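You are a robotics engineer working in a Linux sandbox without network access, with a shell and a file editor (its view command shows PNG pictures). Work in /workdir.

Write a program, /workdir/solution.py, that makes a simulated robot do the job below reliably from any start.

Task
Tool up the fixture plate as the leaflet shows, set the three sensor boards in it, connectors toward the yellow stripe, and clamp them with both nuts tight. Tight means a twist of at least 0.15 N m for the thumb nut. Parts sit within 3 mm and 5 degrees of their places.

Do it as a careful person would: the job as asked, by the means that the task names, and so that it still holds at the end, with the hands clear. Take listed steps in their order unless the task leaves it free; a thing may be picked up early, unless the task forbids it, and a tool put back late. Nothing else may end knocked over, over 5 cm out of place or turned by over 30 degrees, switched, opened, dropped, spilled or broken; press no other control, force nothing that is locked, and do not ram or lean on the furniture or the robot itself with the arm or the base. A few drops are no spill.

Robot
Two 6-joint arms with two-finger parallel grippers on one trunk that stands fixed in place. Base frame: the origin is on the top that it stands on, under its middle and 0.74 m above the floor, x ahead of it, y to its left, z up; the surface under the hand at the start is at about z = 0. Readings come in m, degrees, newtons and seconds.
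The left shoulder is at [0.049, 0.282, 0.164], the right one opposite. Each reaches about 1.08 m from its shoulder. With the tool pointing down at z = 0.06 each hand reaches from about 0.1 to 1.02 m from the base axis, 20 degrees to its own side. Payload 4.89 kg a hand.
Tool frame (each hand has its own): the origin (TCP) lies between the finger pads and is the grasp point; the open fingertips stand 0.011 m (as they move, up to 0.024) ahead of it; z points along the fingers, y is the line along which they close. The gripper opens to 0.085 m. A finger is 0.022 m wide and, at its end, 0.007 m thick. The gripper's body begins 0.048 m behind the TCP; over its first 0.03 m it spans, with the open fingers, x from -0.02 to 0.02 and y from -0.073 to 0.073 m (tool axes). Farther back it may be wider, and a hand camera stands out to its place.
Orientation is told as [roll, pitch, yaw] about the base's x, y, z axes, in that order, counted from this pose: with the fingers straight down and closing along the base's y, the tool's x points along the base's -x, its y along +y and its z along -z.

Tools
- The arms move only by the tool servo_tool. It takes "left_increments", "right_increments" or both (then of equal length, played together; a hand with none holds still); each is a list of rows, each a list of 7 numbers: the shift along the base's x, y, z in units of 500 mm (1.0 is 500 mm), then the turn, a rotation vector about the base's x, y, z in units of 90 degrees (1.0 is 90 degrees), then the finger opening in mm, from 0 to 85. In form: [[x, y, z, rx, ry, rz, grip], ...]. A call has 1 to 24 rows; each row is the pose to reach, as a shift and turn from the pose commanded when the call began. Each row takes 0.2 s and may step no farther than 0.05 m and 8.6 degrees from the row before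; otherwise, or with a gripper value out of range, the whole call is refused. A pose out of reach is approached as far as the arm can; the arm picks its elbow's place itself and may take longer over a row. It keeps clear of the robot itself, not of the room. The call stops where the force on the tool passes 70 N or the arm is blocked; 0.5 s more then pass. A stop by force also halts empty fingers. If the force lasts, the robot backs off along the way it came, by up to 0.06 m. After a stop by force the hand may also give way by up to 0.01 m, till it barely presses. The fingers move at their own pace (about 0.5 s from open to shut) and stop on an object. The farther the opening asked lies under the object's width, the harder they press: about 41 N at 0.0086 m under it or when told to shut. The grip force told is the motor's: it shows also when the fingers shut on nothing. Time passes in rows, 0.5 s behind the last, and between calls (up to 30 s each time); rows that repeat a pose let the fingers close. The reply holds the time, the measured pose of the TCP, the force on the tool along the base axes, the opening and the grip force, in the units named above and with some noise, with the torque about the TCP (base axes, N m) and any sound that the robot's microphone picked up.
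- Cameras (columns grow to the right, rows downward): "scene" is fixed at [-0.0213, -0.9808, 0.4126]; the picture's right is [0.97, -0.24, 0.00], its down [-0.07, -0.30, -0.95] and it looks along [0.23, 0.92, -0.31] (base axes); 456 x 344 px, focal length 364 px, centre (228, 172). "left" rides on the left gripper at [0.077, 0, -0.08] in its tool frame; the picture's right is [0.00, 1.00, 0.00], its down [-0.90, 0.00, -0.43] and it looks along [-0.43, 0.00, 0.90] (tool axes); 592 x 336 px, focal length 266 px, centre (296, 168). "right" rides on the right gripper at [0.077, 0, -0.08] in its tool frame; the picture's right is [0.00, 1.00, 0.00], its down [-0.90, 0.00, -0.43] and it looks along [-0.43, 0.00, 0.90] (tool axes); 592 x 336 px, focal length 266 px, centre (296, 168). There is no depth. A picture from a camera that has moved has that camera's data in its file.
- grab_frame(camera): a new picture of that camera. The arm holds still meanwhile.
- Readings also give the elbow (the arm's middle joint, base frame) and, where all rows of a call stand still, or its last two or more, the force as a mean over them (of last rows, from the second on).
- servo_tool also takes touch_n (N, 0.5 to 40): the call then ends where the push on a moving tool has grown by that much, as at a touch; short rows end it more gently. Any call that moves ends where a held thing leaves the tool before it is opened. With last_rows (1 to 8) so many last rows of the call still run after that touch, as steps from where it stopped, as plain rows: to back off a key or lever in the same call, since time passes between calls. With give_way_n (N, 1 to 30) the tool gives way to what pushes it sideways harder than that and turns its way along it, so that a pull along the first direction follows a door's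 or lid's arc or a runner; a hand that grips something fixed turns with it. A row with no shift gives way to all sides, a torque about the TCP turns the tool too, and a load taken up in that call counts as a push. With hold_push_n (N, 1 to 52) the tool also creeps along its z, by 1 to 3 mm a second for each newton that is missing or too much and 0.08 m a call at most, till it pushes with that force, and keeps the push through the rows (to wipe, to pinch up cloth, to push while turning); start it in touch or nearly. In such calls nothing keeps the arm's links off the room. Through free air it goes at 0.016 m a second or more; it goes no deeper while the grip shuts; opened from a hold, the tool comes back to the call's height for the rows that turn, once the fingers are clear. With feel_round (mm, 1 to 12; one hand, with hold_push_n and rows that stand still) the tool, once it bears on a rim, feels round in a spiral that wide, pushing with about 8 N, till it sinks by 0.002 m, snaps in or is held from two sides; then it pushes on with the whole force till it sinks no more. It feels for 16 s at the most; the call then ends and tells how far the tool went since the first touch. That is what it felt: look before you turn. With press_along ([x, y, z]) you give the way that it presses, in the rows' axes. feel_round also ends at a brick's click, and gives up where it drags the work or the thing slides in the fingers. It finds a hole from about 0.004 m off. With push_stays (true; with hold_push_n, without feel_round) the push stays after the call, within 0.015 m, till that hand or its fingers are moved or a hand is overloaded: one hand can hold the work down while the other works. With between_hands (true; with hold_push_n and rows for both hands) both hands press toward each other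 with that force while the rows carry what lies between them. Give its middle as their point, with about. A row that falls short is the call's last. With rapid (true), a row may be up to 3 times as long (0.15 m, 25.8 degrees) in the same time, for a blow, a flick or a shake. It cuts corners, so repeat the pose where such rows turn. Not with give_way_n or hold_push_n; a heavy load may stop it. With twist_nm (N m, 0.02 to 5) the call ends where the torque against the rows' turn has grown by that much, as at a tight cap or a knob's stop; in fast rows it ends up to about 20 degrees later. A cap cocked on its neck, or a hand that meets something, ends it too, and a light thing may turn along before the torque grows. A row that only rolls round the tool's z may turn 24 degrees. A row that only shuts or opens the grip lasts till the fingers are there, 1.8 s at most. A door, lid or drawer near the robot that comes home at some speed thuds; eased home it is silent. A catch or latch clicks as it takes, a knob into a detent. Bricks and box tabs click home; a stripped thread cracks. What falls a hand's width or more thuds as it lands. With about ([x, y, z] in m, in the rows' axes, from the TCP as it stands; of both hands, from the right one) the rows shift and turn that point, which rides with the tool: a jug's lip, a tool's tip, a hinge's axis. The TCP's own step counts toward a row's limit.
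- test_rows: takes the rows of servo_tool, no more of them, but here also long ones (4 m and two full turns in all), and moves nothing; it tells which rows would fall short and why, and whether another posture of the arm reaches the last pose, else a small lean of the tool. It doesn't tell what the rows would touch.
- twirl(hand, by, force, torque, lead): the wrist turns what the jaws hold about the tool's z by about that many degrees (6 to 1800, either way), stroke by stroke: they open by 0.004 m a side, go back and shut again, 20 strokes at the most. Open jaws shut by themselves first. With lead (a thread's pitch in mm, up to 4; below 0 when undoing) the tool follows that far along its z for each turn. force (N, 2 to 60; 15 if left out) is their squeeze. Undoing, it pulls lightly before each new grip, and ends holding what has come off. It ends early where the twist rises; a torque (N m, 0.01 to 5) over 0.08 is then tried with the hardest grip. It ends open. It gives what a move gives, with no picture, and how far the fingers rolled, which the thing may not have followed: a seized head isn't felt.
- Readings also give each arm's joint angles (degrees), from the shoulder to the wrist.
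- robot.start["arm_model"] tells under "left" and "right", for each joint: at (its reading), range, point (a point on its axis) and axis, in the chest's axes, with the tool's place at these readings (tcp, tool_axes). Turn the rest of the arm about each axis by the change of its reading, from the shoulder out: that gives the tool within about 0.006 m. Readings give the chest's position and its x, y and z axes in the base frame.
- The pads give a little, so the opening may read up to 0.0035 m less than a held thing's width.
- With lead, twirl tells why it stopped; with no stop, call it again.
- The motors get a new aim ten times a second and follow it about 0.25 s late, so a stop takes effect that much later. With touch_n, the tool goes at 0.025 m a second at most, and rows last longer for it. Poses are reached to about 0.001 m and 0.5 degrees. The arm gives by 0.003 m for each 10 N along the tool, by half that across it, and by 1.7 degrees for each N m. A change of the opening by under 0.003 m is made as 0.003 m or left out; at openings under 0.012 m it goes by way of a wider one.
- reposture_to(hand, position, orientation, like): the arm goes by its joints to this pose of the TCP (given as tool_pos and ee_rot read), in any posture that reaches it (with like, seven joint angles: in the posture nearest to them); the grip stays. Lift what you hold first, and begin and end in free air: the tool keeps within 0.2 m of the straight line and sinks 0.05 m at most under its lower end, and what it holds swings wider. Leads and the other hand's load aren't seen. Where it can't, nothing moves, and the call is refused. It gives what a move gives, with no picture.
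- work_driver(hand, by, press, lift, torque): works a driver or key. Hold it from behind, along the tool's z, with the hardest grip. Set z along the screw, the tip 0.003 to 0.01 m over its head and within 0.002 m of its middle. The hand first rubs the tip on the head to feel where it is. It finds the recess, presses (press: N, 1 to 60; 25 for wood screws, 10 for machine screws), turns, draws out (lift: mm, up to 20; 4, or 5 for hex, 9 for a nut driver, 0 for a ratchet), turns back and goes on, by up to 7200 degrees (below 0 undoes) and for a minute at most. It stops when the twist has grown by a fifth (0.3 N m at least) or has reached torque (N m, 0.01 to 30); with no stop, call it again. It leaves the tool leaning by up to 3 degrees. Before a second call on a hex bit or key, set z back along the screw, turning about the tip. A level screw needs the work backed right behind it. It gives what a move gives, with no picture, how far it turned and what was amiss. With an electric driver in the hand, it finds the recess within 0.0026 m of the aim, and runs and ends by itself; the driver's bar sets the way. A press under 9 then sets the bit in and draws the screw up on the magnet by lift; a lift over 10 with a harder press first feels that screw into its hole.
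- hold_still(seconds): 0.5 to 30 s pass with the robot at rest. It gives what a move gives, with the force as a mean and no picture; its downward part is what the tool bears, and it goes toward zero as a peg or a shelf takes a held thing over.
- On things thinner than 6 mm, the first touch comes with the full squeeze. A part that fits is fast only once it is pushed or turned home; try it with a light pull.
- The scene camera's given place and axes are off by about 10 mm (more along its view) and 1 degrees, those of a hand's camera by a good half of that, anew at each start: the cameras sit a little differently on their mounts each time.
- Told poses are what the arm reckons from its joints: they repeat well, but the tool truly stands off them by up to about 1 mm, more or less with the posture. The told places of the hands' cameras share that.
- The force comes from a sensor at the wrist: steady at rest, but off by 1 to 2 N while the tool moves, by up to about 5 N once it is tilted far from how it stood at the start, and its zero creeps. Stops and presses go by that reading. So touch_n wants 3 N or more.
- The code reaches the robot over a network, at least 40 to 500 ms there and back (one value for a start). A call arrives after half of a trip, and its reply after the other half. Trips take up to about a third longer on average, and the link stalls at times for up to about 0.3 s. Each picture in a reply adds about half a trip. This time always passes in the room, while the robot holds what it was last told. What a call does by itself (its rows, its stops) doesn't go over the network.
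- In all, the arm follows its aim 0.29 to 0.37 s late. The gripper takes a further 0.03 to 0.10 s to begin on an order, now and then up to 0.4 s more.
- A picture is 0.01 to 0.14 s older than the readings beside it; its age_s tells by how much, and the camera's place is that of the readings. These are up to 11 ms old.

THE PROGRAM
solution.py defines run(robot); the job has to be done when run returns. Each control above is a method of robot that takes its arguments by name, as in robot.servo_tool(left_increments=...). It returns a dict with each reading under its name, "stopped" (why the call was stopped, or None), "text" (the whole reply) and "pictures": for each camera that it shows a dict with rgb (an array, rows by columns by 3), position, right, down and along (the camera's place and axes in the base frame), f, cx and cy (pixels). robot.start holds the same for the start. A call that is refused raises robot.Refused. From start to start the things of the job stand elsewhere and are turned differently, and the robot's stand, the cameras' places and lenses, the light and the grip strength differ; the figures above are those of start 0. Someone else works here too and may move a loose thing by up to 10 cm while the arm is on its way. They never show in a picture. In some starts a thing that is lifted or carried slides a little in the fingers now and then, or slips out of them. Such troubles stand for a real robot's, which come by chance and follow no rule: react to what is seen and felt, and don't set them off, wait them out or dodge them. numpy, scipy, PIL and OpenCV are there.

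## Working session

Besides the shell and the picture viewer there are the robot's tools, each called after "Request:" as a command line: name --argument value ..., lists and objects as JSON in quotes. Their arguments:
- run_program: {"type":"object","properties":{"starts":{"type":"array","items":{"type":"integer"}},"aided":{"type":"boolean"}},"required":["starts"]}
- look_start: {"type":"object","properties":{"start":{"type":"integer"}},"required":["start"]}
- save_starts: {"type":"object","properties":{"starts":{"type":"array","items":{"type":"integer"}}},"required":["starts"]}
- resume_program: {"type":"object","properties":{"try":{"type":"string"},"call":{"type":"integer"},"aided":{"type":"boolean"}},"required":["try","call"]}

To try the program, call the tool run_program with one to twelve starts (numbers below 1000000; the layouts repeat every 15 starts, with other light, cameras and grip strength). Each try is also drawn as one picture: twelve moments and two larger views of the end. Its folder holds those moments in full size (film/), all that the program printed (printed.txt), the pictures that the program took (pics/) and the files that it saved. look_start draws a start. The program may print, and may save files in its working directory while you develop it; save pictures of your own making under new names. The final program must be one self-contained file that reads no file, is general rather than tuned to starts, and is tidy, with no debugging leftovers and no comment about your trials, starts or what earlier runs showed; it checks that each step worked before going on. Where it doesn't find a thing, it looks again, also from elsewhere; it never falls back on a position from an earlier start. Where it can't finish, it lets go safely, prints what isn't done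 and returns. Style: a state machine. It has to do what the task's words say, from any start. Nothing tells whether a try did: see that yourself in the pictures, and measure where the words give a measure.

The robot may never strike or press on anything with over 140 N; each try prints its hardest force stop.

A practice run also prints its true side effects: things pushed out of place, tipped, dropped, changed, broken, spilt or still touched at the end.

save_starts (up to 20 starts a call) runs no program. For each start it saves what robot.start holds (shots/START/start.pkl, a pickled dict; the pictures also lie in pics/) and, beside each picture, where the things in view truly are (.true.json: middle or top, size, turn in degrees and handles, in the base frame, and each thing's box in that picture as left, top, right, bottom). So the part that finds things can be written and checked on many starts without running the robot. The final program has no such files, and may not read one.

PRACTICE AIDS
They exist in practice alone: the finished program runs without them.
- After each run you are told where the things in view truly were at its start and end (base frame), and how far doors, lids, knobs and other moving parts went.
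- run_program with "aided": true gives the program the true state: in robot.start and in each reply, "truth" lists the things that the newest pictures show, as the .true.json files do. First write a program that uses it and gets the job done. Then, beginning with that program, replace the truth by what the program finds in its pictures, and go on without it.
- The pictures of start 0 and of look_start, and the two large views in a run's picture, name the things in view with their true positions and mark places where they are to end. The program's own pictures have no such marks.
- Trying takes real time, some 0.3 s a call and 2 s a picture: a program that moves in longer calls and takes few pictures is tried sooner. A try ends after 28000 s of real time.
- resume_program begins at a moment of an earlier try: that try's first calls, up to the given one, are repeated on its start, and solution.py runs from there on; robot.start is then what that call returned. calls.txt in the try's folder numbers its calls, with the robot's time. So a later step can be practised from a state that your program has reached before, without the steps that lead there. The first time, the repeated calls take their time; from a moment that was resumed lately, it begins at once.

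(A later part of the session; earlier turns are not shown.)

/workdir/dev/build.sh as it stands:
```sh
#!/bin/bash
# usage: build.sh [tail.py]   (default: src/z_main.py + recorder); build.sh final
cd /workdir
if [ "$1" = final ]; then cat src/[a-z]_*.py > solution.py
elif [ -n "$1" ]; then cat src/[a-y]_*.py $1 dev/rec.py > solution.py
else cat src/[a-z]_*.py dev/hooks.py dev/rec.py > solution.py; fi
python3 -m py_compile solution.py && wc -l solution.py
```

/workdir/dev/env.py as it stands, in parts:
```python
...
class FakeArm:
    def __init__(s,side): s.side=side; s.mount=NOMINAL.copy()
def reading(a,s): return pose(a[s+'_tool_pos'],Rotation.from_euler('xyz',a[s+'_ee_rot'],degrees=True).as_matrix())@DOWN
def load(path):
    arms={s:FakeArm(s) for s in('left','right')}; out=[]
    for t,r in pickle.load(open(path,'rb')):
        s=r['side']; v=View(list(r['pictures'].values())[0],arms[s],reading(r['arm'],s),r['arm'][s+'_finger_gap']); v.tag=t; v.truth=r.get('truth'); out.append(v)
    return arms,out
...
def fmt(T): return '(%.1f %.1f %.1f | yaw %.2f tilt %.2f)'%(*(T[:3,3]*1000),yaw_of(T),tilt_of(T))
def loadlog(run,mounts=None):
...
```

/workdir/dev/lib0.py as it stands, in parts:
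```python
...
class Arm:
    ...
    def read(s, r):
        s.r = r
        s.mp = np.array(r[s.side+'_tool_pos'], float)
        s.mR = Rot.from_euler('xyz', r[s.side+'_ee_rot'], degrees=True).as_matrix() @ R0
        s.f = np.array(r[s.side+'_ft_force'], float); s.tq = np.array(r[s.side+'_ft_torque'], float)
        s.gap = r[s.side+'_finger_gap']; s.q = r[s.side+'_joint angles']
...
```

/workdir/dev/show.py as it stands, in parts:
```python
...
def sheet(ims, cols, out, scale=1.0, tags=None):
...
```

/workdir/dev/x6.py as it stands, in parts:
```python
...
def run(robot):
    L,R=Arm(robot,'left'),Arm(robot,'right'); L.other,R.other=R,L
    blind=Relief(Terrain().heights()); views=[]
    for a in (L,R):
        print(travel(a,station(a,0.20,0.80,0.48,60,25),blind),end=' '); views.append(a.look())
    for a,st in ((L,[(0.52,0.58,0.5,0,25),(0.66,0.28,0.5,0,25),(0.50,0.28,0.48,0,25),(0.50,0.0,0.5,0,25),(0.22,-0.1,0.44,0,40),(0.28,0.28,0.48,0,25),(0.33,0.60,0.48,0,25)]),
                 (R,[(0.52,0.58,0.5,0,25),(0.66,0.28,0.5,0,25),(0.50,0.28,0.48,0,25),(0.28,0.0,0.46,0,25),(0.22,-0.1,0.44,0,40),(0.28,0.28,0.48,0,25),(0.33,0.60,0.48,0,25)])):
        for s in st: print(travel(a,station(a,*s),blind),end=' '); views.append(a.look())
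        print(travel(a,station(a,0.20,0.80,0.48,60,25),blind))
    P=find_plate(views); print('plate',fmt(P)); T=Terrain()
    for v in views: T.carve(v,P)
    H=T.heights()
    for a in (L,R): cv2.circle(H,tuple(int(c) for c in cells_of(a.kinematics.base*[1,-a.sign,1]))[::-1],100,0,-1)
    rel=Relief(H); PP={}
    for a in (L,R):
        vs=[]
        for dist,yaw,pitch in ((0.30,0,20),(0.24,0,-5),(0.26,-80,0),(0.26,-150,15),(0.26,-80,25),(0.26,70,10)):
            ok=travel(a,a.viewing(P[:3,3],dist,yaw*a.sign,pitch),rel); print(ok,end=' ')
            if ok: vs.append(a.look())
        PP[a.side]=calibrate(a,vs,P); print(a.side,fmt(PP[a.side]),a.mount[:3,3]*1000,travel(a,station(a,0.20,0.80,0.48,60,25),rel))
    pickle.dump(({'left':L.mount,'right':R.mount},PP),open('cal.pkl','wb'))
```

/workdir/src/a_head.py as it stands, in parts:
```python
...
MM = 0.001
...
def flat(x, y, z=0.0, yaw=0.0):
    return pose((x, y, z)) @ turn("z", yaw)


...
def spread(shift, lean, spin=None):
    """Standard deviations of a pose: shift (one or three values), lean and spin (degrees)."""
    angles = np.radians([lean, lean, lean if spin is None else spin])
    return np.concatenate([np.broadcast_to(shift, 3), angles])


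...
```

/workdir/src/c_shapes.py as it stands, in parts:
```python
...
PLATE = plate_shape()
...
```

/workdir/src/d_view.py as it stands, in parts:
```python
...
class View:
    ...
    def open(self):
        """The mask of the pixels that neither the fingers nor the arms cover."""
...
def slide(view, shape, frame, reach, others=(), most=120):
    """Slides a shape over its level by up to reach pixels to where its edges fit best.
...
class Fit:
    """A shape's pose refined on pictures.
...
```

```bash
cd /workdir; cat dev/rec.py dev/show.py dev/mock.py dev/xc.py; cat /tmp/m.py; ls runs/018_start0 runs/017_start0; df -h . | tail -1; du -sh runs data; python3 -c "
import json
t=json.load(open('data/truth.json'))
print(type(t), list(t)[:3]); print(t['0'] if '0' in t else t[0])"
```

```text
import pickle as _pk, traceback as _tb
class _Rec:
    def __init__(s, robot):
        s._r=robot; s.start=robot.start; s.Refused=robot.Refused; s.log=[('start',{},robot.start)]
    def __getattr__(s, name):
        f=getattr(s._r,name)
        def call(**kw):
            try: r=f(**kw)
            except s.Refused as e:
                s.log.append((name,kw,{'refused':str(e)})); print('REFUSED',name,e); raise
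            s.log.append((name,kw,r)); return r
        return call
_run=run
def run(robot):
    rec=_Rec(robot)
    try: _run(rec)
    finally: _pk.dump(rec.log,open('log.pkl','wb'))
import pickle, numpy as np, cv2, sys
from PIL import Image
def sheet(ims, cols, out, scale=1.0, tags=None):
    ims=[np.ascontiguousarray(i).copy() for i in ims]
    if scale!=1: ims=[cv2.resize(i,None,fx=scale,fy=scale,interpolation=cv2.INTER_CUBIC if scale>1 else cv2.INTER_AREA) for i in ims]
    h=max(i.shape[0] for i in ims); w=max(i.shape[1] for i in ims)
    rows=(len(ims)+cols-1)//cols
    a=np.zeros((rows*h,cols*w,3),np.uint8)
    for k,i in enumerate(ims):
        if i.ndim==2: i=np.dstack([i]*3)
        if tags: cv2.putText(i,str(tags[k]),(3,13),0,0.45,(255,0,255),1)
        a[k//cols*h:k//cols*h+i.shape[0],k%cols*w:k%cols*w+i.shape[1]]=i
    Image.fromarray(a).save(out)
if __name__=='__main__':
    log=pickle.load(open(sys.argv[1]+'/log.pkl','rb'))
    if len(sys.argv)>4: log=[log[int(i)] for i in sys.argv[4].split(',')]
    sheet([list(r['pictures'].values())[0]['rgb'] for t,r in log],int(sys.argv[2]),'dev/a.png',float(sys.argv[3]),[t for t,r in log])
# kinematic mock of the robot, serving nearest stored pictures (only for smoke tests)
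import pickle, numpy as np
from scipy.spatial.transform import Rotation
class Mock:
    class Refused(Exception): pass
    def __init__(s,ns,L=0):
        s.ns=ns; s.start=pickle.load(open(f'/workdir/shots/{L}/start.pkl','rb')); s.state=dict(s.start); s.n=0
        s.K={k:ns['Kinematics'](s.start,k) for k in('left','right')}
        s.T={k:ns['pose'](s.start[k+'_tool_pos'],Rotation.from_euler('xyz',s.start[k+'_ee_rot'],degrees=True).as_matrix())@ns['DOWN'] for k in s.K}
    def test_rows(s,**kw): return {'text':''}
    def servo_tool(s,**kw):
        s.n+=1
        for k in s.K:
            if k+'_increments' in kw:
                R=np.array(kw[k+'_increments']); d=np.diff(np.vstack([np.zeros(7),R]),axis=0)
                assert len(R)<=24 and np.linalg.norm(d[:,:3],axis=1).max()<=0.1 and np.linalg.norm(d[:,3:6],axis=1).max()*90<=8.6,d
                T=s.T[k]=s.ns['nudged'](s.T[k],R[-1,:6]*([.5]*3+[np.pi/2]*3)); s.state[k+'_tool_pos']=T[:3,3]; s.state[k+'_ee_rot']=Rotation.from_matrix((T@s.ns['DOWN'].T)[:3,:3]).as_euler('xyz',degrees=True)
                s.state[k+'_joint angles']=np.insert(s.K[k].joints(T),2,0); s.state[k+'_finger_gap']=R[-1,6]/1000
        return dict(s.state,stopped=None)
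    def grab_frame(s,camera): return {'pictures':{camera:s.start['pictures'][camera]}}
np.set_printoptions(precision=2,suppress=True,linewidth=200)
import pickle
def fmt(T): return '(%.1f %.1f %.1f | yaw %.2f tilt %.2f)'%(*(T[:3,3]*1000),yaw_of(T),tilt_of(T))
def err(a,T): d=difference(a.tool,T); return np.r_[d[:3]*1000,np.degrees(d[3:])].round(2)
NOMINAL=pose((0.077,0,-0.08),Rotation.from_euler('xyz',[-25.5,0,90],degrees=True).as_matrix())
def setup(robot):
    L,R=Arm(robot,'left'),Arm(robot,'right')
    L.mount=nudged(NOMINAL,np.r_[np.array([-1.41,1.13,7.92])*MM,np.radians([-0.05,0.24,0.15])])
    R.mount=nudged(NOMINAL,np.r_[np.array([-1.5,1.2,0.28])*MM,np.radians([0.25,0.09,0.42])])
    L.plate=flat(0.3042,-0.0401,0.042); R.plate=flat(0.3049,-0.040,0.042)
    return L,R
def park(a): a.move(raised(a.tool,max(0,0.2-a.tool[2,3]))); a.move(hand_pose((0.35,0.55*a.sign,0.3)))
def over(a,T,h=0.14):
    if a.tool[2,3]<h-0.002: a.move(raised(a.tool,h-a.tool[2,3]))
    a.move(raised(T,h-T[2,3]))
def precise(a,T,n=8,tol=0.3*MM):
    for k in range(n):
        if np.linalg.norm(difference(a.tool,T)[:2])<tol and angle_between(a.tool,T)<0.3: break
        a.move(T)
    return k
def inhand(a,kind,held,dev=None):
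    v=a.look(); f=Fit(SHAPES[kind],a.tool@held,[v],spread((2*MM,2*MM,0.3*MM),0.3,3) if dev is None else dev,(5,3,2))
    return f
def locate(a,kind,T,yaw=0,dev=None):
    a.move(raised(a.tool,max(0,0.16-a.tool[2,3]))); 
    W=a.aimed(T[:3,3],0.24 if kind!='bar' else 0.33,yaw,0); a.move(W,rest=1); v=a.look()
    tr=[t for t in (a.robot.log[-1][2].get('truth') or []) if kind in t['name']]
    if tr:
        t=min(tr,key=lambda t:np.linalg.norm(np.array(t['centre'][:2])-T[:2,3])); T=T.copy(); T[:2,3]=t['centre'][:2]
    f=Fit(SHAPES[kind],T,[v],spread((3*MM,3*MM,0.05*MM),0.05,3 if kind in('block','board','bar') else 0.01)); print(kind,'at',fmt(f.frame),round(f.support,2)); return f.frame
def take(a,kind,T,G,opening,close=0.0):
    a.grip(opening); over(a,T@G); a.move(raised(T@G,0.02)); precise(a,raised(T@G,0.02),3); a.move(T@G,stride=0.004,touch_n=8); a.look(); a.grip(close); print(' gap',a.gap,a.squeeze,a.force,a.stopped)
    held=inverse(a.tool)@T; a.move(raised(a.tool,0.06)); f=inhand(a,kind,held); h=inverse(a.tool)@f.frame
    print(' held',fmt(held),'seen',fmt(h),round(f.support,2),difference(h,held)[3:]*57.3,a.force); return held,h
def trial(a,T,offs,depth,force=10):
    for dx,dy,dw in offs:
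        U=pose((dx*MM,dy*MM,0))@T; U[:3,:3]=turn('z',dw)[:3,:3]@U[:3,:3]
        a.move(raised(U,depth+0.003)); n=precise(a,raised(U,depth+0.003),3); e=err(a,T)
        a.move(raised(a.tool,-depth-0.008),stride=0.002,touch_n=force)
        print('  ',dx,dy,dw,'before',e[[0,1,5]],'after',err(a,T)[[0,1,2,5]],a.force,a.stopped is not None,a.gap)
        if (dx,dy,dw)!=offs[-1]: a.move(raised(a.tool,T[2,3]+depth+0.003-a.tool[2,3]))
ARM_MODEL={'left': {'at': [4.71, -4.78, 0.0, 94.63, 89.56, 89.92, 4.85], 'range': [[-170.0, 170.0], [-95.0, 112.0], [0.0, 0.0], [2.0, 164.0], [-66.0, 273.0], [-170.0, 170.0], [-175.0, 175.0]], 'point': [[0.06, 0.42, 0.0], [0.0487, 0.2825, 0.0], [0.0487, 0.2825, 0.0], [0.0242, 0.4159, 0.4236], [0.4148, 0.3838, 0.4245], [0.4044, 0.2572, 0.4245], [0.5035, 0.2489, 0.324]], 'axis': [[0.0, 0.0, -1.0], [0.082, 0.9966, 0.0], [0.0, 0.0, 0.0], [0.082, 0.9966, 0.0], [-0.082, -0.9966, 0.0], [0.9966, -0.082, -0.0052], [0.0053, 0.001, 1.0]], 'slides': [False, False, False, False, False, False, False], 'tcp': [0.5028, 0.2487, 0.182], 'tool_axes': [[-1.0, -0.0026, 0.0053], [-0.0026, 1.0, -0.001], [-0.0053, -0.001, -1.0]]}, 'right': {'at': [15.18, 5.75, 0.0, 81.28, 87.04, 90.0, 15.18], 'range': [[-170.0, 170.0], [-95.0, 112.0], [0.0, 0.0], [2.0, 164.0], [-66.0, 273.0], [-170.0, 170.0], [-175.0, 175.0]], 'point': [[0.06, -0.42, 0.0], [0.0239, -0.2868, 0.0], [0.0239, -0.2868, 0.0], [0.0993, -0.4021, 0.4229], [0.4771, -0.2996, 0.4432], [0.4439, -0.177, 0.4432], [0.5404, -0.1508, 0.3432]], 'axis': [[0.0, 0.0, 1.0], [-0.2618, 0.9651, 0.0], [0.0, 0.0, 0.0], [-0.2618, 0.9651, 0.0], [0.2618, -0.9651, 0.0], [-0.9651, -0.2618, -0.0002], [0.0002, 0.0001, -1.0]], 'slides': [False, False, False, False, False, False, False], 'tcp': [0.5404, -0.1508, 0.2012], 'tool_axes': [[-1.0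, 0.0001, -0.0002], [0.0001, 1.0, 0.0001], [0.0002, 0.0001, -1.0]]}}
_setup=setup
def setup(robot):
    if 'arm_model' not in robot.start:
        print('resumed',list(robot.start)); robot.start=dict(robot.start); robot.start['arm_model']=ARM_MODEL
    if 'left' not in robot.start['pictures']:
        robot.start['pictures']={s:robot.grab_frame(camera=s)['pictures'][s] for s in('left','right')}
    return _setup(robot)
import sys,time; sys.path.insert(0,'/workdir/dev'); from mock import Mock
ns={}; exec(open('/workdir/solution.py').read(),ns); m=Mock(ns); t=time.time()
try: ns['_run'](m)
finally: print(m.n,time.time()-t)
runs/017_start0:
calls.txt
film
film.png
log.pkl
pics
printed.txt
solution.py

runs/018_start0:
calls.txt
film
film.png
lim.pkl
log.pkl
pics
printed.txt
solution.py
/dev/vda        252G  2.0G   80G   3% /
414M	runs
125M	data
<class 'dict'> ['0', '1', '2']
[{'name': 'stop block', 'centre': [0.116, 0.295, 0.011], 'size': [0.06, 0.026, 0.021], 'yaw': -84.0, 'tilt': 0, 'foot_top_z': [0.0, 0.021]}, {'name': 'stop block', 'centre': [0.369, 0.203, 0.011], 'size': [0.06, 0.026, 0.021], 'yaw': 153.0, 'tilt': 0, 'foot_top_z': [0.0, 0.021]}, {'name': 'sensor board', 'centre': [0.287, 0.456, 0.006], 'size': [0.05, 0.08, 0.012], 'yaw': -47.0, 'tilt': 0, 'foot_top_z': [0.0, 0.013]}, {'name': 'support pin', 'centre': [0.37, -0.32, 0.012], 'size': [0.014, 0.014, 0.024], 'yaw': 98.0, 'tilt': 0, 'foot_top_z': [0.0, 0.024]}, {'name': 'stop block', 'centre': [0.54, 0.203, 0.011], 'size': [0.06, 0.026, 0.021], 'yaw': 36.0, 'tilt': 0, 'foot_top_z': [0.0, 0.021]}, {'name': 'stop block', 'centre': [0.452, 0.247, 0.011], 'size': [0.06, 0.026, 0.021], 'yaw': 107.0, 'tilt': 0, 'foot_top_z': [0.0, 0.021]}, {'name': 'sensor board', 'centre': [0.178, 0.077, 0.006], 'size': [0.05, 0.08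, 0.012], 'yaw': -159.0, 'tilt': 0, 'foot_top_z': [0.0, 0.013]}, {'name': 'support pin', 'centre': [0.441, -0.493, 0.012], 'size': [0.014, 0.014, 0.024], 'yaw': 16.0, 'tilt': 0, 'foot_top_z': [0.0, 0.024]}, {'name': 'stop block', 'centre': [0.356, 0.31, 0.011], 'size': [0.06, 0.026, 0.021], 'yaw': 25.0, 'tilt': 0, 'foot_top_z': [0.0, 0.021]}, {'name': 'stop block', 'centre': [0.46, 0.388, 0.011], 'size': [0.06, 0.026, 0.021], 'yaw': -97.0, 'tilt': 0, 'foot_top_z': [0.0, 0.021]}, {'name': 'sensor board', 'centre': [0.479, 0.054, 0.006], 'size': [0.05, 0.08, 0.012], 'yaw': -29.0, 'tilt': 0, 'foot_top_z': [0.0, 0.013]}, {'name': 'hold-down bar', 'centre': [0.369, -0.235, 0.008], 'size': [0.302, 0.022, 0.015], 'yaw': 3.0, 'tilt': 0, 'foot_top_z': [0.0, 0.015]}, {'name': 'spacer sleeve', 'centre': [0.431, -0.393, 0.01], 'size': [0.018, 0.018, 0.019], 'yaw': 115.0, 'tilt': 0, 'foot_top_z': [0.0, 0.019]}, {'name': 'spacer sleeve', 'centre': [0.45, -0.156, 0.01], 'size': [0.018, 0.018, 0.019], 'yaw': 66.0, 'tilt': 0, 'foot_top_z': [0.0, 0.019]}, {'name': 'thumb nut', 'centre': [0.347, -0.382, 0.01], 'size': [0.026, 0.026, 0.02], 'yaw': -109.0, 'tilt': 0, 'foot_top_z': [0.0, 0.02]}, {'name': 'thumb nut', 'centre': [0.408, -0.064, 0.01], 'size': [0.026, 0.026, 0.02], 'yaw': 159.0, 'tilt': 0, 'foot_top_z': [0.0, 0.02]}, {'name': 'leaflet', 'centre': [0.639, -0.078, 0.133], 'size': [0.42, 0.193, 0.265], 'yaw': -89.0, 'tilt': 0, 'foot_top_z': [0.0, 0.265]}, {'name': 'spot lamp', 'centre': [0.43, 0.922, 0.03], 'size': [0.022, 0.022, 0.047], 'yaw': -90.0, 'tilt': 0, 'foot_top_z': [0.007, 0.054]}, {'name': 'support pin', 'centre': [0.06, -0.296, 0.012], 'size': [0.014, 0.014, 0.024], 'yaw': -142.0, 'tilt': 0, 'foot_top_z': [0.0, 0.024]}, {'name': 'pin holder', 'centre': [0.255, -0.385,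 0.008], 'size': [0.13, 0.044, 0.016], 'yaw': -90.0, 'tilt': 0, 'foot_top_z': [0.0, 0.017]}, {'name': 'spot lamp', 'centre': [0.43, 0.974, 0.03], 'size': [0.022, 0.022, 0.047], 'yaw': -90.0, 'tilt': 0, 'foot_top_z': [0.007, 0.054]}, {'name': 'lamp frame', 'centre': [0.305, 1.04, 0.006], 'size': [0.128, 0.128, 0.012], 'yaw': -90.0, 'tilt': 0, 'foot_top_z': [0.0, 0.012]}]
```

View /workdir/start0/pics/000_scene.png

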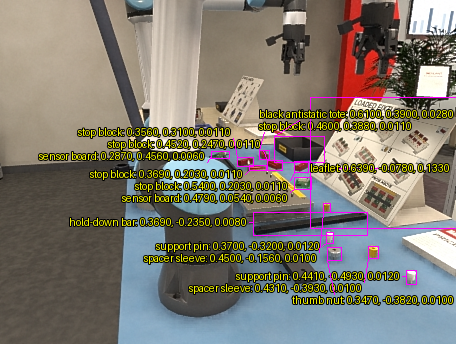

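```bash
cd /workdir; dev/build.sh dev/x6.py
```

```text
1039 solution.py
```

Request:
run_program --starts '[0,1]' --aided true

```text
start 0: the program ran to its end; ended at 163 s after 66 calls; force stops 0; side effects: none; picture: runs/019_start0/film.png
truly, at the start (base frame, m): stop block middle [0.369, 0.203, 0.011], turned 153.0 degrees; sensor board middle [0.287, 0.456, 0.006], turned -47.0 degrees; support pin middle [0.37, -0.32, 0.012], turned 98.0 degrees; stop block middle [0.54, 0.203, 0.011], turned 36.0 degrees; stop block middle [0.452, 0.247, 0.011], turned 107.0 degrees; support pin middle [0.441, -0.493, 0.012], turned 16.0 degrees; stop block middle [0.356, 0.31, 0.011], turned 25.0 degrees; stop block middle [0.46, 0.388, 0.011], turned -97.0 degrees; sensor board middle [0.479, 0.054, 0.006], turned -29.0 degrees; hold-down bar middle [0.369, -0.235, 0.008], turned 3.0 degrees; spacer sleeve middle [0.431, -0.393, 0.01], turned 115.0 degrees; spacer sleeve middle [0.45, -0.156, 0.01], turned 66.0 degrees; thumb nut middle [0.347, -0.382, 0.01], turned -109.0 degrees; thumb nut middle [0.408, -0.064, 0.01], turned 159.0 degrees; leaflet middle [0.639, -0.078, 0.133], turned -89.0 degrees; black antistatic tote middle [0.61, 0.39, 0.028], turned -90.0 degrees
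truly, at the end (base frame, m): stop block middle [0.116, 0.295, 0.011], turned -84.0 degrees; stop block middle [0.369, 0.203, 0.011], turned 153.0 degrees; sensor board middle [0.287, 0.456, 0.006], turned -47.0 degrees; support pin middle [0.37, -0.32, 0.012], turned 98.0 degrees; sensor board middle [0.178, 0.077, 0.006], turned -159.0 degrees; support pin middle [0.441, -0.493, 0.012], turned 16.0 degrees; sensor board middle [0.479, 0.054, 0.006], turned -29.0 degrees; hold-down bar middle [0.369, -0.235, 0.008], turned 3.0 degrees; spacer sleeve middle [0.431, -0.393, 0.01], turned 115.0 degrees; spacer sleeve middle [0.45, -0.156, 0.01], turned 66.0 degrees; thumb nut middle [0.347, -0.382, 0.01], turned -109.0 degrees; thumb nut middle [0.408, -0.064, 0.01], turned 159.0 degrees; spot lamp middle [0.43, 0.922, 0.03], turned -90.0 degrees
True True True False True True True True True True
True False True True True True True True
plate (305.3 -37.2 42.0 | yaw 0.25 tilt 0.00)
True True True True True True left (304.2 -40.1 42.1 | yaw 0.01 tilt 0.05) [ 75.52   1.01 -72.05] True
True True True True True True right (305.0 -39.9 41.9 | yaw 0.07 tilt 0.05) [ 75.3    0.75 -79.68] True

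start 1: the program ran to its end; ended at 145 s after 67 calls; force stops 0; side effects: none; picture: runs/019_start1/film.png
truly, at the start (base frame, m): support pin middle [0.579, -0.353, 0.012], turned -86.0 degrees; stop block middle [0.432, -0.171, 0.011], turned 107.0 degrees; stop block middle [0.356, 0.186, 0.011], turned -53.0 degrees; sensor board middle [0.151, 0.275, 0.006], turned 129.0 degrees; stop block middle [0.375, 0.393, 0.011], turned 65.0 degrees; stop block middle [0.481, -0.023, 0.011], turned 141.0 degrees; sensor board middle [0.467, 0.338, 0.006], turned -114.0 degrees; support pin middle [0.399, -0.345, 0.012], turned 19.0 degrees; stop block middle [0.449, 0.257, 0.011], turned 174.0 degrees; stop block middle [0.371, 0.269, 0.011], turned -113.0 degrees; sensor board middle [0.212, 0.094, 0.024], turned -117.0 degrees; hold-down bar middle [0.448, -0.398, 0.008], turned -180.0 degrees; spacer sleeve middle [0.197, -0.37, 0.01], turned -110.0 degrees; thumb nut middle [0.164, -0.215, 0.01], turned 15.0 degrees; thumb nut middle [0.43, -0.537, 0.01], turned -112.0 degrees; leaflet middle [0.641, -0.105, 0.133], turned -91.0 degrees
truly, at the end (base frame, m): stop block middle [0.432, -0.171, 0.011], turned 107.0 degrees; sensor board middle [0.151, 0.275, 0.006], turned 129.0 degrees; support pin middle [0.232, -0.575, 0.012], turned 166.0 degrees; stop block middle [0.375, 0.393, 0.011], turned 65.0 degrees; stop block middle [0.481, -0.023, 0.011], turned 141.0 degrees; sensor board middle [0.467, 0.338, 0.006], turned -114.0 degrees; stop block middle [0.449, 0.257, 0.011], turned 174.0 degrees; stop block middle [0.371, 0.269, 0.011], turned -113.0 degrees; sensor board middle [0.212, 0.094, 0.024], turned -117.0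 degrees; hold-down bar middle [0.448, -0.398, 0.008], turned -180.0 degrees; spacer sleeve middle [0.162, -0.611, 0.01], turned -138.0 degrees; spacer sleeve middle [0.197, -0.37, 0.01], turned -110.0 degrees; thumb nut middle [0.164, -0.215, 0.01], turned 15.0 degrees; thumb nut middle [0.43, -0.537, 0.01], turned -112.0 degrees
True True True False True True True True True True
True False True True True True True True
plate (302.3 -130.9 42.0 | yaw -0.65 tilt 0.00)
True True True True True True left (304.8 -140.4 42.1 | yaw -0.16 tilt 0.08) [ 76.96  -4.12 -81.75] True
True True True True True True right (305.1 -139.9 42.0 | yaw 0.25 tilt 0.10) [ 73.95   0.97 -72.83] True
```

```bash
cd /workdir; cat runs/019_start0/calls.txt | head -30; python3 - <<'E'
import pickle
log=pickle.load(open('runs/019_start0/log.pkl','rb'))
for i,(n,kw,r) in enumerate(log[:14]):
    print(i,n,str(r.get('text'))[:300] if n=='test_rows' else r.get('stopped'))
E
```

```text
1 5.0 s servo_tool
2 7.2 s servo_tool
3 7.5 s grab_frame
4 12.6 s servo_tool
5 15.4 s servo_tool
6 15.8 s grab_frame
7 19.9 s servo_tool
8 20.2 s grab_frame
9 20.7 s grab_frame
10 24.1 s servo_tool
11 24.4 s grab_frame
12 27.5 s servo_tool
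13 27.8 s grab_frame
14 31.2 s servo_tool
15 31.5 s grab_frame
16 35.7 s servo_tool
17 36.0 s grab_frame
18 39.6 s servo_tool
19 39.9 s grab_frame
20 43.6 s servo_tool
21 47.7 s servo_tool
22 48.0 s grab_frame
23 48.4 s grab_frame
24 51.8 s servo_tool
25 52.1 s grab_frame
26 55.7 s servo_tool
27 56.0 s grab_frame
28 58.5 s servo_tool
29 58.9 s grab_frame
30 63.0 s servo_tool
0 start None
1 servo_tool None
2 servo_tool None
3 grab_frame None
4 servo_tool None
5 servo_tool None
6 grab_frame None
7 servo_tool None
8 grab_frame None
9 grab_frame None
10 servo_tool None
11 grab_frame None
12 servo_tool None
13 grab_frame None
```

```bash
cd /workdir; sed -i 's/(0.66,0.28,0.5,0,25)/(0.61,0.33,0.45,0,22)/g' dev/x6.py; dev/build.sh dev/x6.py; sed -i 's/    def __init__(s,side): s.side=side; s.mount=NOMINAL.copy()/    def __init__(s,side): s.side=side; s.mount=NOMINAL.copy(); s.table_colour=np.float32([100,140,170])/' dev/env.py; python3 /tmp/m.py 2>&1 | tail -5
```

```text
1039 solution.py
    try: ns['_run'](m)
         ~~~~~~~~~~^^^
  File "<string>", line 1020, in run
  File "<string>", line 986, in fmt
TypeError: 'NoneType' object is not subscriptable
```

Request:
run_program --starts '[2,3,4,5,6,7,8]' --aided true

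```text
start 2: the program crashed; ended at 79 s after 43 calls; force stops 0; side effects: none; picture: runs/020_start2/film.png
truly, at the start (base frame, m): stop block middle [0.302, 0.049, 0.011], turned -19.0 degrees; stop block middle [0.416, 0.04, 0.011], turned -72.0 degrees; support pin middle [0.363, -0.325, 0.012], turned -6.0 degrees; stop block middle [0.271, 0.151, 0.011], turned 147.0 degrees; stop block middle [0.399, 0.225, 0.011], turned 168.0 degrees; sensor board middle [0.105, 0.278, 0.006], turned -41.0 degrees; support pin middle [0.22, -0.33, 0.012], turned 83.0 degrees; stop block middle [0.457, 0.349, 0.011], turned 99.0 degrees; stop block middle [0.484, 0.255, 0.011], turned 172.0 degrees; sensor board middle [0.453, 0.112, 0.006], turned -93.0 degrees; hold-down bar middle [0.455, -0.162, 0.008], turned -79.0 degrees; spacer sleeve middle [0.153, -0.376, 0.01], turned 24.0 degrees; thumb nut middle [0.332, -0.538, 0.01], turned 162.0 degrees; thumb nut middle [0.319, -0.413, 0.01], turned -82.0 degrees; leaflet middle [0.631, -0.134, 0.133], turned -92.0 degrees; black antistatic tote middle [0.61, 0.29, 0.028], turned -90.0 degrees
truly, at the end (base frame, m): stop block middle [0.302, 0.049, 0.011], turned -19.0 degrees; stop block middle [0.416, 0.04, 0.011], turned -72.0 degrees; support pin middle [0.363, -0.325, 0.012], turned -6.0 degrees; stop block middle [0.271, 0.151, 0.011], turned 147.0 degrees; stop block middle [0.399, 0.225, 0.011], turned 168.0 degrees; sensor board middle [0.105, 0.278, 0.006], turned -41.0 degrees; support pin middle [0.22, -0.33, 0.012], turned 83.0 degrees; stop block middle [0.457, 0.349, 0.011], turned 99.0 degrees; stop block middle [0.484, 0.255, 0.011], turned 172.0 degrees; sensor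 board middle [0.453, 0.112, 0.006], turned -93.0 degrees; hold-down bar middle [0.455, -0.162, 0.008], turned -79.0 degrees; spacer sleeve middle [0.153, -0.376, 0.01], turned 24.0 degrees; spacer sleeve middle [0.176, -0.23, 0.01], turned -71.0 degrees; thumb nut middle [0.332, -0.538, 0.01], turned 162.0 degrees; thumb nut middle [0.319, -0.413, 0.01], turned -82.0 degrees; leaflet middle [0.631, -0.134, 0.133], turned -92.0 degrees
True False True True True True True True True True
False False False False False False False False
plate (314.3 -133.8 42.0 | yaw -0.07 tilt 0.00)
True True True True True True left (304.9 -139.9 41.8 | yaw 0.08 tilt 0.08) [ 82.6   -0.33 -77.67] True
False False False False False False Traceback (most recent call last):
  File "<frozen runpy>", line 203, in _run_module_as_main
  File "<frozen runpy>", line 88, in _run_code
  File "solution.py", line 1038, in run
    try: _run(rec)
         ~~~~^^^^^
  File "solution.py", line 1020, in run
    PP[a.side]=calibrate(a,vs,P); print(a.side,fmt(PP[a.side]),a.mount[:3,3]*1000,travel(a,station(a,0.20,0.80,0.48,60,25),rel))
                                               ~~~^^^^^^^^^^^^
  File "solution.py", line 986, in fmt
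    def fmt(T): return '(%.1f %.1f %.1f | yaw %.2f tilt %.2f)'%(*(T[:3,3]*1000),yaw_of(T),tilt_of(T))
                                                                  ~^^^^^^
TypeError: 'NoneType' object is not subscriptable

start 3: the program ran to its end; ended at 159 s after 69 calls; force stops 0; side effects: none; picture: runs/020_start3/film.png
truly, at the start (base frame, m): support pin middle [0.315, -0.449, 0.012], turned -123.0 degrees; stop block middle [0.405, 0.122, 0.011], turned -24.0 degrees; support pin middle [0.363, -0.503, 0.012], turned 1.0 degrees; stop block middle [0.199, 0.415, 0.011], turned -111.0 degrees; stop block middle [0.362, 0.257, 0.011], turned -83.0 degrees; sensor board middle [0.139, 0.244, 0.009], turned -148.0 degrees; support pin middle [0.274, -0.32, 0.012], turned 27.0 degrees; stop block middle [0.452, 0.391, 0.011], turned 98.0 degrees; sensor board middle [0.402, 0.07, 0.006], turned 75.0 degrees; hold-down bar middle [0.388, -0.153, 0.008], turned -101.0 degrees; spacer sleeve middle [0.445, -0.34, 0.01], turned -65.0 degrees; thumb nut middle [0.204, -0.307, 0.01], turned -171.0 degrees; thumb nut middle [0.233, -0.594, 0.01], turned -49.0 degrees; price list book middle [0.56, -0.51, 0.008], turned -84.0 degrees; leaflet middle [0.579, -0.03, 0.133], turned -91.0 degrees; black antistatic tote middle [0.56, 0.34, 0.028], turned -90.0 degrees
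truly, at the end (base frame, m): support pin middle [0.315, -0.449, 0.012], turned -123.0 degrees; stop block middle [0.405, 0.122, 0.011], turned -24.0 degrees; stop block middle [0.007, 0.098, 0.011], turned -40.0 degrees; sensor board middle [0.295, 0.113, 0.006], turned -3.0 degrees; support pin middle [0.363, -0.503, 0.012], turned 1.0 degrees; stop block middle [0.199, 0.415, 0.011], turned -111.0 degrees; stop block middle [0.362, 0.257, 0.011], turned -83.0 degrees; sensor board middle [0.139, 0.244, 0.009], turned -148.0 degrees; stop block middle [0.283, 0.41, 0.011], turned -8.0 degrees; stop block middle [0.452, 0.391, 0.011], turned 98.0 degrees; sensor board middle [0.402, 0.07, 0.006], turned 75.0 degrees; hold-down bar middle [0.388, -0.153, 0.008], turned -101.0 degrees; spacer sleeve middle [0.445, -0.34, 0.01], turned -65.0 degrees; thumb nut middle [0.233, -0.594, 0.01], turned -49.0 degrees
True True True True True True True True True True
True True True True True True True True
plate (252.9 -92.4 42.0 | yaw 0.16 tilt 0.00)
True True True True True True left (255.1 -90.1 42.0 | yaw -0.32 tilt 0.09) [ 79.51  -4.23 -90.96] True
True True True True True True right (255.1 -90.2 41.8 | yaw 0.03 tilt 0.08) [ 75.8   -2.12 -82.2 ] True

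start 4: the program ran to its end; ended at 153 s after 67 calls; force stops 0; side effects: none; picture: runs/020_start4/film.png
truly, at the start (base frame, m): support pin middle [0.259, -0.39, 0.012], turned -173.0 degrees; stop block middle [0.389, 0.212, 0.011], turned 162.0 degrees; stop block middle [0.103, -0.131, 0.011], turned 117.0 degrees; support pin middle [0.381, -0.485, 0.012], turned -127.0 degrees; stop block middle [0.195, 0.219, 0.011], turned 117.0 degrees; stop block middle [0.167, 0.077, 0.011], turned -140.0 degrees; sensor board middle [0.183, 0.135, 0.009], turned -108.0 degrees; support pin middle [0.31, -0.544, 0.012], turned -159.0 degrees; stop block middle [0.416, 0.332, 0.011], turned -9.0 degrees; stop block middle [0.16, 0.301, 0.011], turned 63.0 degrees; sensor board middle [0.487, 0.082, 0.006], turned -17.0 degrees; hold-down bar middle [0.252, -0.331, 0.008], turned 2.0 degrees; spacer sleeve middle [0.376, -0.412, 0.01], turned -31.0 degrees; spacer sleeve middle [0.318, -0.421, 0.01], turned 91.0 degrees; thumb nut middle [0.432, -0.283, 0.01], turned -176.0 degrees; thumb nut middle [0.444, -0.418, 0.01], turned 133.0 degrees
truly, at the end (base frame, m): support pin middle [0.259, -0.39, 0.012], turned -173.0 degrees; stop block middle [0.103, -0.131, 0.011], turned 117.0 degrees; support pin middle [0.381, -0.485, 0.012], turned -127.0 degrees; stop block middle [0.195, 0.219, 0.011], turned 117.0 degrees; stop block middle [0.167, 0.077, 0.011], turned -140.0 degrees; sensor board middle [0.183, 0.135, 0.009], turned -108.0 degrees; support pin middle [0.31, -0.544, 0.012], turned -159.0 degrees; stop block middle [0.16, 0.301, 0.011], turned 63.0 degrees; sensor board middle [0.487, 0.082, 0.006], turned -17.0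 degrees; hold-down bar middle [0.252, -0.331, 0.008], turned 2.0 degrees; spacer sleeve middle [0.376, -0.412, 0.01], turned -31.0 degrees; spacer sleeve middle [0.318, -0.421, 0.01], turned 91.0 degrees; thumb nut middle [0.432, -0.283, 0.01], turned -176.0 degrees; thumb nut middle [0.444, -0.418, 0.01], turned 133.0 degrees; lamp frame middle [0.305, 0.94, 0.006], turned -90.0 degrees; spot lamp middle [0.43, 0.822, 0.03], turned -90.0 degrees
True True True True True True True True True True
True True True True True True True True
plate (311.6 -131.7 42.0 | yaw -0.12 tilt 0.00)
True True True True True True left (305.7 -140.0 42.1 | yaw -0.13 tilt 0.11) [ 84.73  -5.57 -91.79] True
True True True True True True right (304.7 -139.9 42.1 | yaw -0.05 tilt 0.03) [ 74.26   4.86 -85.24] True

start 5: the program crashed; ended at 112 s after 50 calls; force stops 0; side effects: none; picture: runs/020_start5/film.png
truly, at the start (base frame, m): support pin middle [0.495, -0.463, 0.012], turned -11.0 degrees; stop block middle [0.456, 0.164, 0.011], turned 1.0 degrees; support pin middle [0.449, -0.442, 0.012], turned 38.0 degrees; stop block middle [0.447, -0.055, 0.011], turned -103.0 degrees; stop block middle [0.353, 0.194, 0.011], turned 158.0 degrees; sensor board middle [0.435, 0.062, 0.006], turned 48.0 degrees; support pin middle [0.351, -0.595, 0.012], turned 141.0 degrees; stop block middle [0.489, 0.275, 0.011], turned -29.0 degrees; stop block middle [0.383, 0.271, 0.011], turned 83.0 degrees; hold-down bar middle [0.349, -0.361, 0.008], turned -12.0 degrees; thumb nut middle [0.353, -0.518, 0.01], turned 142.0 degrees; leaflet middle [0.625, -0.129, 0.133], turned -91.0 degrees; black antistatic tote middle [0.61, 0.29, 0.028], turned -90.0 degrees
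truly, at the end (base frame, m): support pin middle [0.495, -0.463, 0.012], turned -11.0 degrees; stop block middle [0.456, 0.164, 0.011], turned 1.0 degrees; support pin middle [0.449, -0.442, 0.012], turned 38.0 degrees; stop block middle [0.447, -0.055, 0.011], turned -103.0 degrees; stop block middle [0.353, 0.194, 0.011], turned 158.0 degrees; sensor board middle [0.435, 0.062, 0.006], turned 48.0 degrees; support pin middle [0.351, -0.595, 0.012], turned 141.0 degrees; stop block middle [0.489, 0.275, 0.011], turned -29.0 degrees; stop block middle [0.383, 0.271, 0.011], turned 83.0 degrees; hold-down bar middle [0.349, -0.361, 0.008], turned -12.0 degrees; spacer sleeve middle [0.215, -0.627, 0.01], turned -91.0 degrees; thumb nut middle [0.353, -0.518, 0.01], turned 142.0 degrees; thumb nut middle [0.274, -0.676, 0.01], turned -30.0 degrees; leaflet middle [0.625, -0.129, 0.133], turned -91.0 degrees; board rest middle [0.264, 0.191, 0.009], turned -90.0 degrees; pin holder middle [0.255, -0.485, 0.008], turned -90.0 degrees
True True True True True True True True True True
True True True True True True True True
plate (305.3 -148.4 42.0 | yaw 0.53 tilt 0.00)
True True True True True True Traceback (most recent call last):
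  File "<frozen runpy>", line 203, in _run_module_as_main
  File "<frozen runpy>", line 88, in _run_code
  File "solution.py", line 1038, in run
    try: _run(rec)
         ~~~~^^^^^
  File "solution.py", line 1020, in run
    PP[a.side]=calibrate(a,vs,P); print(a.side,fmt(PP[a.side]),a.mount[:3,3]*1000,travel(a,station(a,0.20,0.80,0.48,60,25),rel))
                                               ~~~^^^^^^^^^^^^
  File "solution.py", line 986, in fmt
    def fmt(T): return '(%.1f %.1f %.1f | yaw %.2f tilt %.2f)'%(*(T[:3,3]*1000),yaw_of(T),tilt_of(T))
                                                                  ~^^^^^^
TypeError: 'NoneType' object is not subscriptable

start 6: the program ran to its end; ended at 150 s after 69 calls; force stops 0; side effects: none; picture: runs/020_start6/film.png
truly, at the start (base frame, m): stop block middle [0.394, 0.206, 0.011], turned 149.0 degrees; stop block middle [0.324, 0.145, 0.011], turned 14.0 degrees; sensor board middle [0.451, 0.33, 0.006], turned -3.0 degrees; stop block middle [0.316, 0.231, 0.011], turned -102.0 degrees; stop block middle [0.467, 0.126, 0.011], turned -44.0 degrees; sensor board middle [0.224, 0.238, 0.024], turned -25.0 degrees; stop block middle [0.369, 0.365, 0.011], turned -119.0 degrees; stop block middle [0.484, 0.0, 0.011], turned -140.0 degrees; sensor board middle [0.433, -0.112, 0.006], turned 143.0 degrees; hold-down bar middle [0.052, -0.208, 0.008], turned 80.0 degrees; thumb nut middle [0.344, -0.43, 0.01], turned 74.0 degrees; leaflet middle [0.637, -0.123, 0.133], turned -91.0 degrees; black antistatic tote middle [0.61, 0.34, 0.028], turned -90.0 degrees; price list book middle [0.61, -0.51, 0.008], turned -84.0 degrees
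truly, at the end (base frame, m): support pin middle [0.191, -0.171, 0.012], turned -113.0 degrees; stop block middle [0.324, 0.145, 0.011], turned 14.0 degrees; sensor board middle [0.451, 0.33, 0.006], turned -3.0 degrees; stop block middle [0.316, 0.231, 0.011], turned -102.0 degrees; stop block middle [0.467, 0.126, 0.011], turned -44.0 degrees; sensor board middle [0.224, 0.238, 0.024], turned -25.0 degrees; support pin middle [0.435, -0.395, 0.012], turned 3.0 degrees; stop block middle [0.369, 0.365, 0.011], turned -119.0 degrees; stop block middle [0.484, 0.0, 0.011], turned -140.0 degrees; sensor board middle [0.433, -0.112, 0.006], turned 143.0 degrees; hold-down bar middle [0.052, -0.208, 0.008], turned 80.0 degrees; spacer sleeve middle [0.165, -0.458, 0.01], turned 85.0 degrees; thumb nut middle [0.344, -0.43, 0.01], turned 74.0 degrees; thumb nut middle [0.344, -0.523, 0.01], turned 1.0 degrees
True True True True True True True True True True
True True True True True True True True
plate (295.6 -95.2 42.0 | yaw -0.70 tilt 0.00)
True True True True True True left (304.9 -90.1 41.9 | yaw -0.13 tilt 0.04) [ 70.7   -1.78 -80.96] True
True True True True True True right (305.1 -90.2 41.9 | yaw 0.06 tilt 0.04) [ 73.98   4.61 -79.52] True

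start 7: the program ran to its end; ended at 178 s after 68 calls; force stops 0; side effects: none; picture: runs/020_start7/film.png
truly, at the start (base frame, m): stop block middle [0.45, 0.063, 0.011], turned 124.0 degrees; stop block middle [0.138, 0.201, 0.011], turned 78.0 degrees; sensor board middle [0.239, 0.261, 0.023], turned 33.0 degrees; support pin middle [0.11, -0.209, 0.012], turned -151.0 degrees; stop block middle [0.35, 0.159, 0.011], turned -131.0 degrees; stop block middle [0.435, 0.274, 0.011], turned -2.0 degrees; sensor board middle [0.356, 0.339, 0.006], turned 91.0 degrees; stop block middle [0.416, 0.404, 0.011], turned -45.0 degrees; stop block middle [0.458, 0.202, 0.011], turned 117.0 degrees; sensor board middle [0.166, 0.041, 0.006], turned 29.0 degrees; hold-down bar middle [0.404, -0.265, 0.008], turned 2.0 degrees; spacer sleeve middle [0.324, -0.325, 0.01], turned -9.0 degrees; thumb nut middle [0.398, -0.394, 0.01], turned 90.0 degrees; thumb nut middle [0.493, -0.34, 0.01], turned 115.0 degrees; leaflet middle [0.625, 0.011, 0.133], turned -93.0 degrees; black antistatic tote middle [0.61, 0.39, 0.028], turned -90.0 degrees
truly, at the end (base frame, m): stop block middle [0.45, 0.063, 0.011], turned 124.0 degrees; stop block middle [0.138, 0.201, 0.011], turned 78.0 degrees; sensor board middle [0.239, 0.261, 0.023], turned 33.0 degrees; support pin middle [0.11, -0.209, 0.012], turned -151.0 degrees; stop block middle [0.35, 0.159, 0.011], turned -131.0 degrees; stop block middle [0.435, 0.274, 0.011], turned -2.0 degrees; sensor board middle [0.356, 0.339, 0.006], turned 91.0 degrees; support pin middle [0.241, -0.499, 0.012], turned -116.0 degrees; stop block middle [0.416, 0.404, 0.011], turned -45.0 degrees; stop block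 middle [0.458, 0.202, 0.011], turned 117.0 degrees; sensor board middle [0.166, 0.041, 0.006], turned 29.0 degrees; hold-down bar middle [0.404, -0.265, 0.008], turned 2.0 degrees; spacer sleeve middle [0.355, -0.462, 0.01], turned 96.0 degrees; thumb nut middle [0.398, -0.394, 0.01], turned 90.0 degrees; thumb nut middle [0.493, -0.34, 0.01], turned 115.0 degrees
True True True True True True True True True True
True True True True True True True True
plate (311.4 -40.7 42.0 | yaw 0.28 tilt 0.00)
True True True True True True left (305.0 -40.1 41.9 | yaw -0.03 tilt 0.09) [ 79.21  -1.68 -88.55] True
True True True True True True right (305.3 -39.8 42.0 | yaw 0.17 tilt 0.09) [ 77.6   -0.5  -80.72] True

start 8: the program ran to its end; ended at 148 s after 69 calls; force stops 0; side effects: none; picture: runs/020_start8/film.png
truly, at the start (base frame, m): support pin middle [0.246, -0.596, 0.012], turned -25.0 degrees; stop block middle [0.374, 0.16, 0.011], turned -147.0 degrees; stop block middle [0.499, -0.059, 0.011], turned -84.0 degrees; sensor board middle [0.369, 0.371, 0.006], turned -130.0 degrees; support pin middle [0.413, -0.145, 0.012], turned -33.0 degrees; stop block middle [0.403, 0.275, 0.011], turned -97.0 degrees; support pin middle [0.285, -0.389, 0.012], turned 168.0 degrees; stop block middle [0.351, 0.244, 0.011], turned 105.0 degrees; stop block middle [0.438, -0.037, 0.011], turned -72.0 degrees; sensor board middle [0.498, 0.069, 0.006], turned 180.0 degrees; hold-down bar middle [0.467, -0.263, 0.008], turned 83.0 degrees; spacer sleeve middle [0.403, -0.502, 0.01], turned -97.0 degrees; thumb nut middle [0.402, -0.354, 0.01], turned 153.0 degrees; thumb nut middle [0.338, -0.396, 0.01], turned -40.0 degrees; black antistatic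 tote middle [0.61, 0.29, 0.028], turned -90.0 degrees; leaflet middle [0.634, -0.14, 0.133], turned -90.0 degrees
truly, at the end (base frame, m): support pin middle [0.246, -0.596, 0.012], turned -25.0 degrees; stop block middle [0.374, 0.16, 0.011], turned -147.0 degrees; stop block middle [0.499, -0.059, 0.011], turned -84.0 degrees; support pin middle [0.413, -0.145, 0.012], turned -33.0 degrees; stop block middle [0.134, 0.123, 0.011], turned -77.0 degrees; sensor board middle [0.175, 0.015, 0.006], turned 168.0 degrees; support pin middle [0.285, -0.389, 0.012], turned 168.0 degrees; stop block middle [0.438, -0.037, 0.011], turned -72.0 degrees; sensor board middle [0.498, 0.069, 0.006], turned 180.0 degrees; hold-down bar middle [0.467, -0.263, 0.008], turned 83.0 degrees; spacer sleeve middle [0.403, -0.502, 0.01], turned -97.0 degrees; thumb nut middle [0.402, -0.354, 0.01], turned 153.0 degrees; thumb nut middle [0.338, -0.396, 0.01], turned -40.0 degrees; spot lamp middle [0.43, 0.822, 0.03], turned -90.0 degrees; lamp holder middle [0.43, 0.9, 0.008], turned -90.0 degrees
True True True True True True True True True True
True True True True True True True True
plate (307.7 -140.4 42.0 | yaw 0.07 tilt 0.00)
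True True True True True True left (305.1 -140.6 41.7 | yaw -0.21 tilt 0.07) [ 81.64   2.6  -85.55] True
True True True True True True right (304.4 -140.4 42.2 | yaw -0.19 tilt 0.05) [ 70.64  -1.73 -83.86] True
```

```bash
cd /workdir; cat > /tmp/a.py <<'E'
exec(open('/workdir/dev/env.py').read())
for L in range(15):
    s=pickle.load(open(f'shots/{L}/start.pkl','rb'))
    print(L,s['left_tool_pos'],s['left_ee_rot'],s['right_tool_pos'],s['right_ee_rot'])
log,arms,V=loadlog('runs/020_start5/log.pkl')
sheet([v.rgb for v in V[-6:]],3,'dev/a.png',0.8)
P=flat(0.305,-0.14,0.042)
for v in V[-6:]:
    st=slide(v,PLATE,P,26); f=Fit(PLATE,st[1],[v],spread(10*MM,0.5,3.0),(8,6,4,3,2)); print(st[0],fmt(f.frame),f.support,f.count)
E
python3 /tmp/a.py
```

```text
0 [0.5029, 0.2487, 0.346] [-0.1, 0.3, 0.1] [0.5405, -0.1508, 0.3653] [0.0, 0.0, 0.0]
1 [0.5576, 0.0614, 0.2996] [0.0, -0.1, -0.2] [0.5017, -0.3472, 0.3617] [0.0, 0.0, 0.0]
2 [0.5238, 0.2015, 0.3632] [0.0, 0.0, 0.0] [0.5751, -0.2838, 0.2707] [0.0, 0.0, 0.0]
3 [0.5296, 0.1847, 0.3716] [0.0, 0.0, 0.0] [0.6218, -0.4044, 0.3432] [-0.1, 0.0, 0.0]
4 [0.5514, 0.106, 0.3325] [0.0, -0.1, 0.1] [0.5451, -0.4274, 0.341] [0.0, 0.0, 0.0]
5 [0.5605, 0.0246, 0.3255] [0.0, 0.0, 0.0] [0.4442, -0.8343, 0.3466] [0.0, 0.1, 0.1]
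6 [0.5991, 0.1696, 0.2979] [0.0, 0.0, 0.0] [0.6361, -0.291, 0.3267] [0.0, 0.0, 0.0]
7 [0.5824, 0.2449, 0.3185] [0.0, 0.0, 0.0] [0.5798, -0.2096, 0.3569] [0.0, -0.1, 0.1]
8 [0.5856, 0.1499, 0.3263] [0.0, 0.0, 0.1] [0.4702, -0.3688, 0.3504] [0.0, 0.1, 0.0]
9 [0.5173, 0.5853, 0.313] [0.0, 0.0, 0.0] [0.5609, 0.0048, 0.3223] [0.1, -0.1, 0.1]
10 [0.5103, 0.4158, 0.3454] [0.0, 0.0, 0.0] [0.5571, -0.0619, 0.3091] [0.2, -0.1, 0.0]
11 [0.6403, 0.0952, 0.2705] [0.0, 0.0, -0.1] [0.5959, -0.4842, 0.2986] [0.1, 0.0, 0.0]
12 [0.5779, 0.243, 0.3372] [0.0, -0.1, 0.0] [0.526, -0.194, 0.2718] [0.1, 0.0, 0.0]
13 [0.5439, 0.1372, 0.3486] [-0.1, 0.0, 0.0] [0.5432, -0.4224, 0.3298] [0.0, 0.0, -0.1]
14 [0.5372, 0.1616, 0.3595] [0.0, 0.0, 0.0] [0.4971, -0.2605, 0.2978] [0.0, 0.0, 0.0]
0.5154424578399514 (307.5 -133.2 54.4 | yaw 0.41 tilt 0.29) 0.9559534804901291 217.95739355174945
0.40276780556705544 (312.6 -142.7 41.6 | yaw 0.60 tilt 0.26) 0.4294169867494416 97.47765599212326
0.5437830586807787 (311.6 -137.3 54.5 | yaw 0.39 tilt 0.32) 0.9138212432155098 175.45367869737785
0.4090497552833067 (307.0 -147.4 54.7 | yaw 0.44 tilt 0.29) 0.9308476523947143 183.37698752175874
0.5504542644038506 (313.4 -144.7 48.7 | yaw 0.66 tilt 0.76) 0.535093395285826 102.73793189487859
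0.4777869157165578 (299.7 -134.6 48.4 | yaw 0.74 tilt 0.83) 0.5346504150616027 104.25683093701251
```

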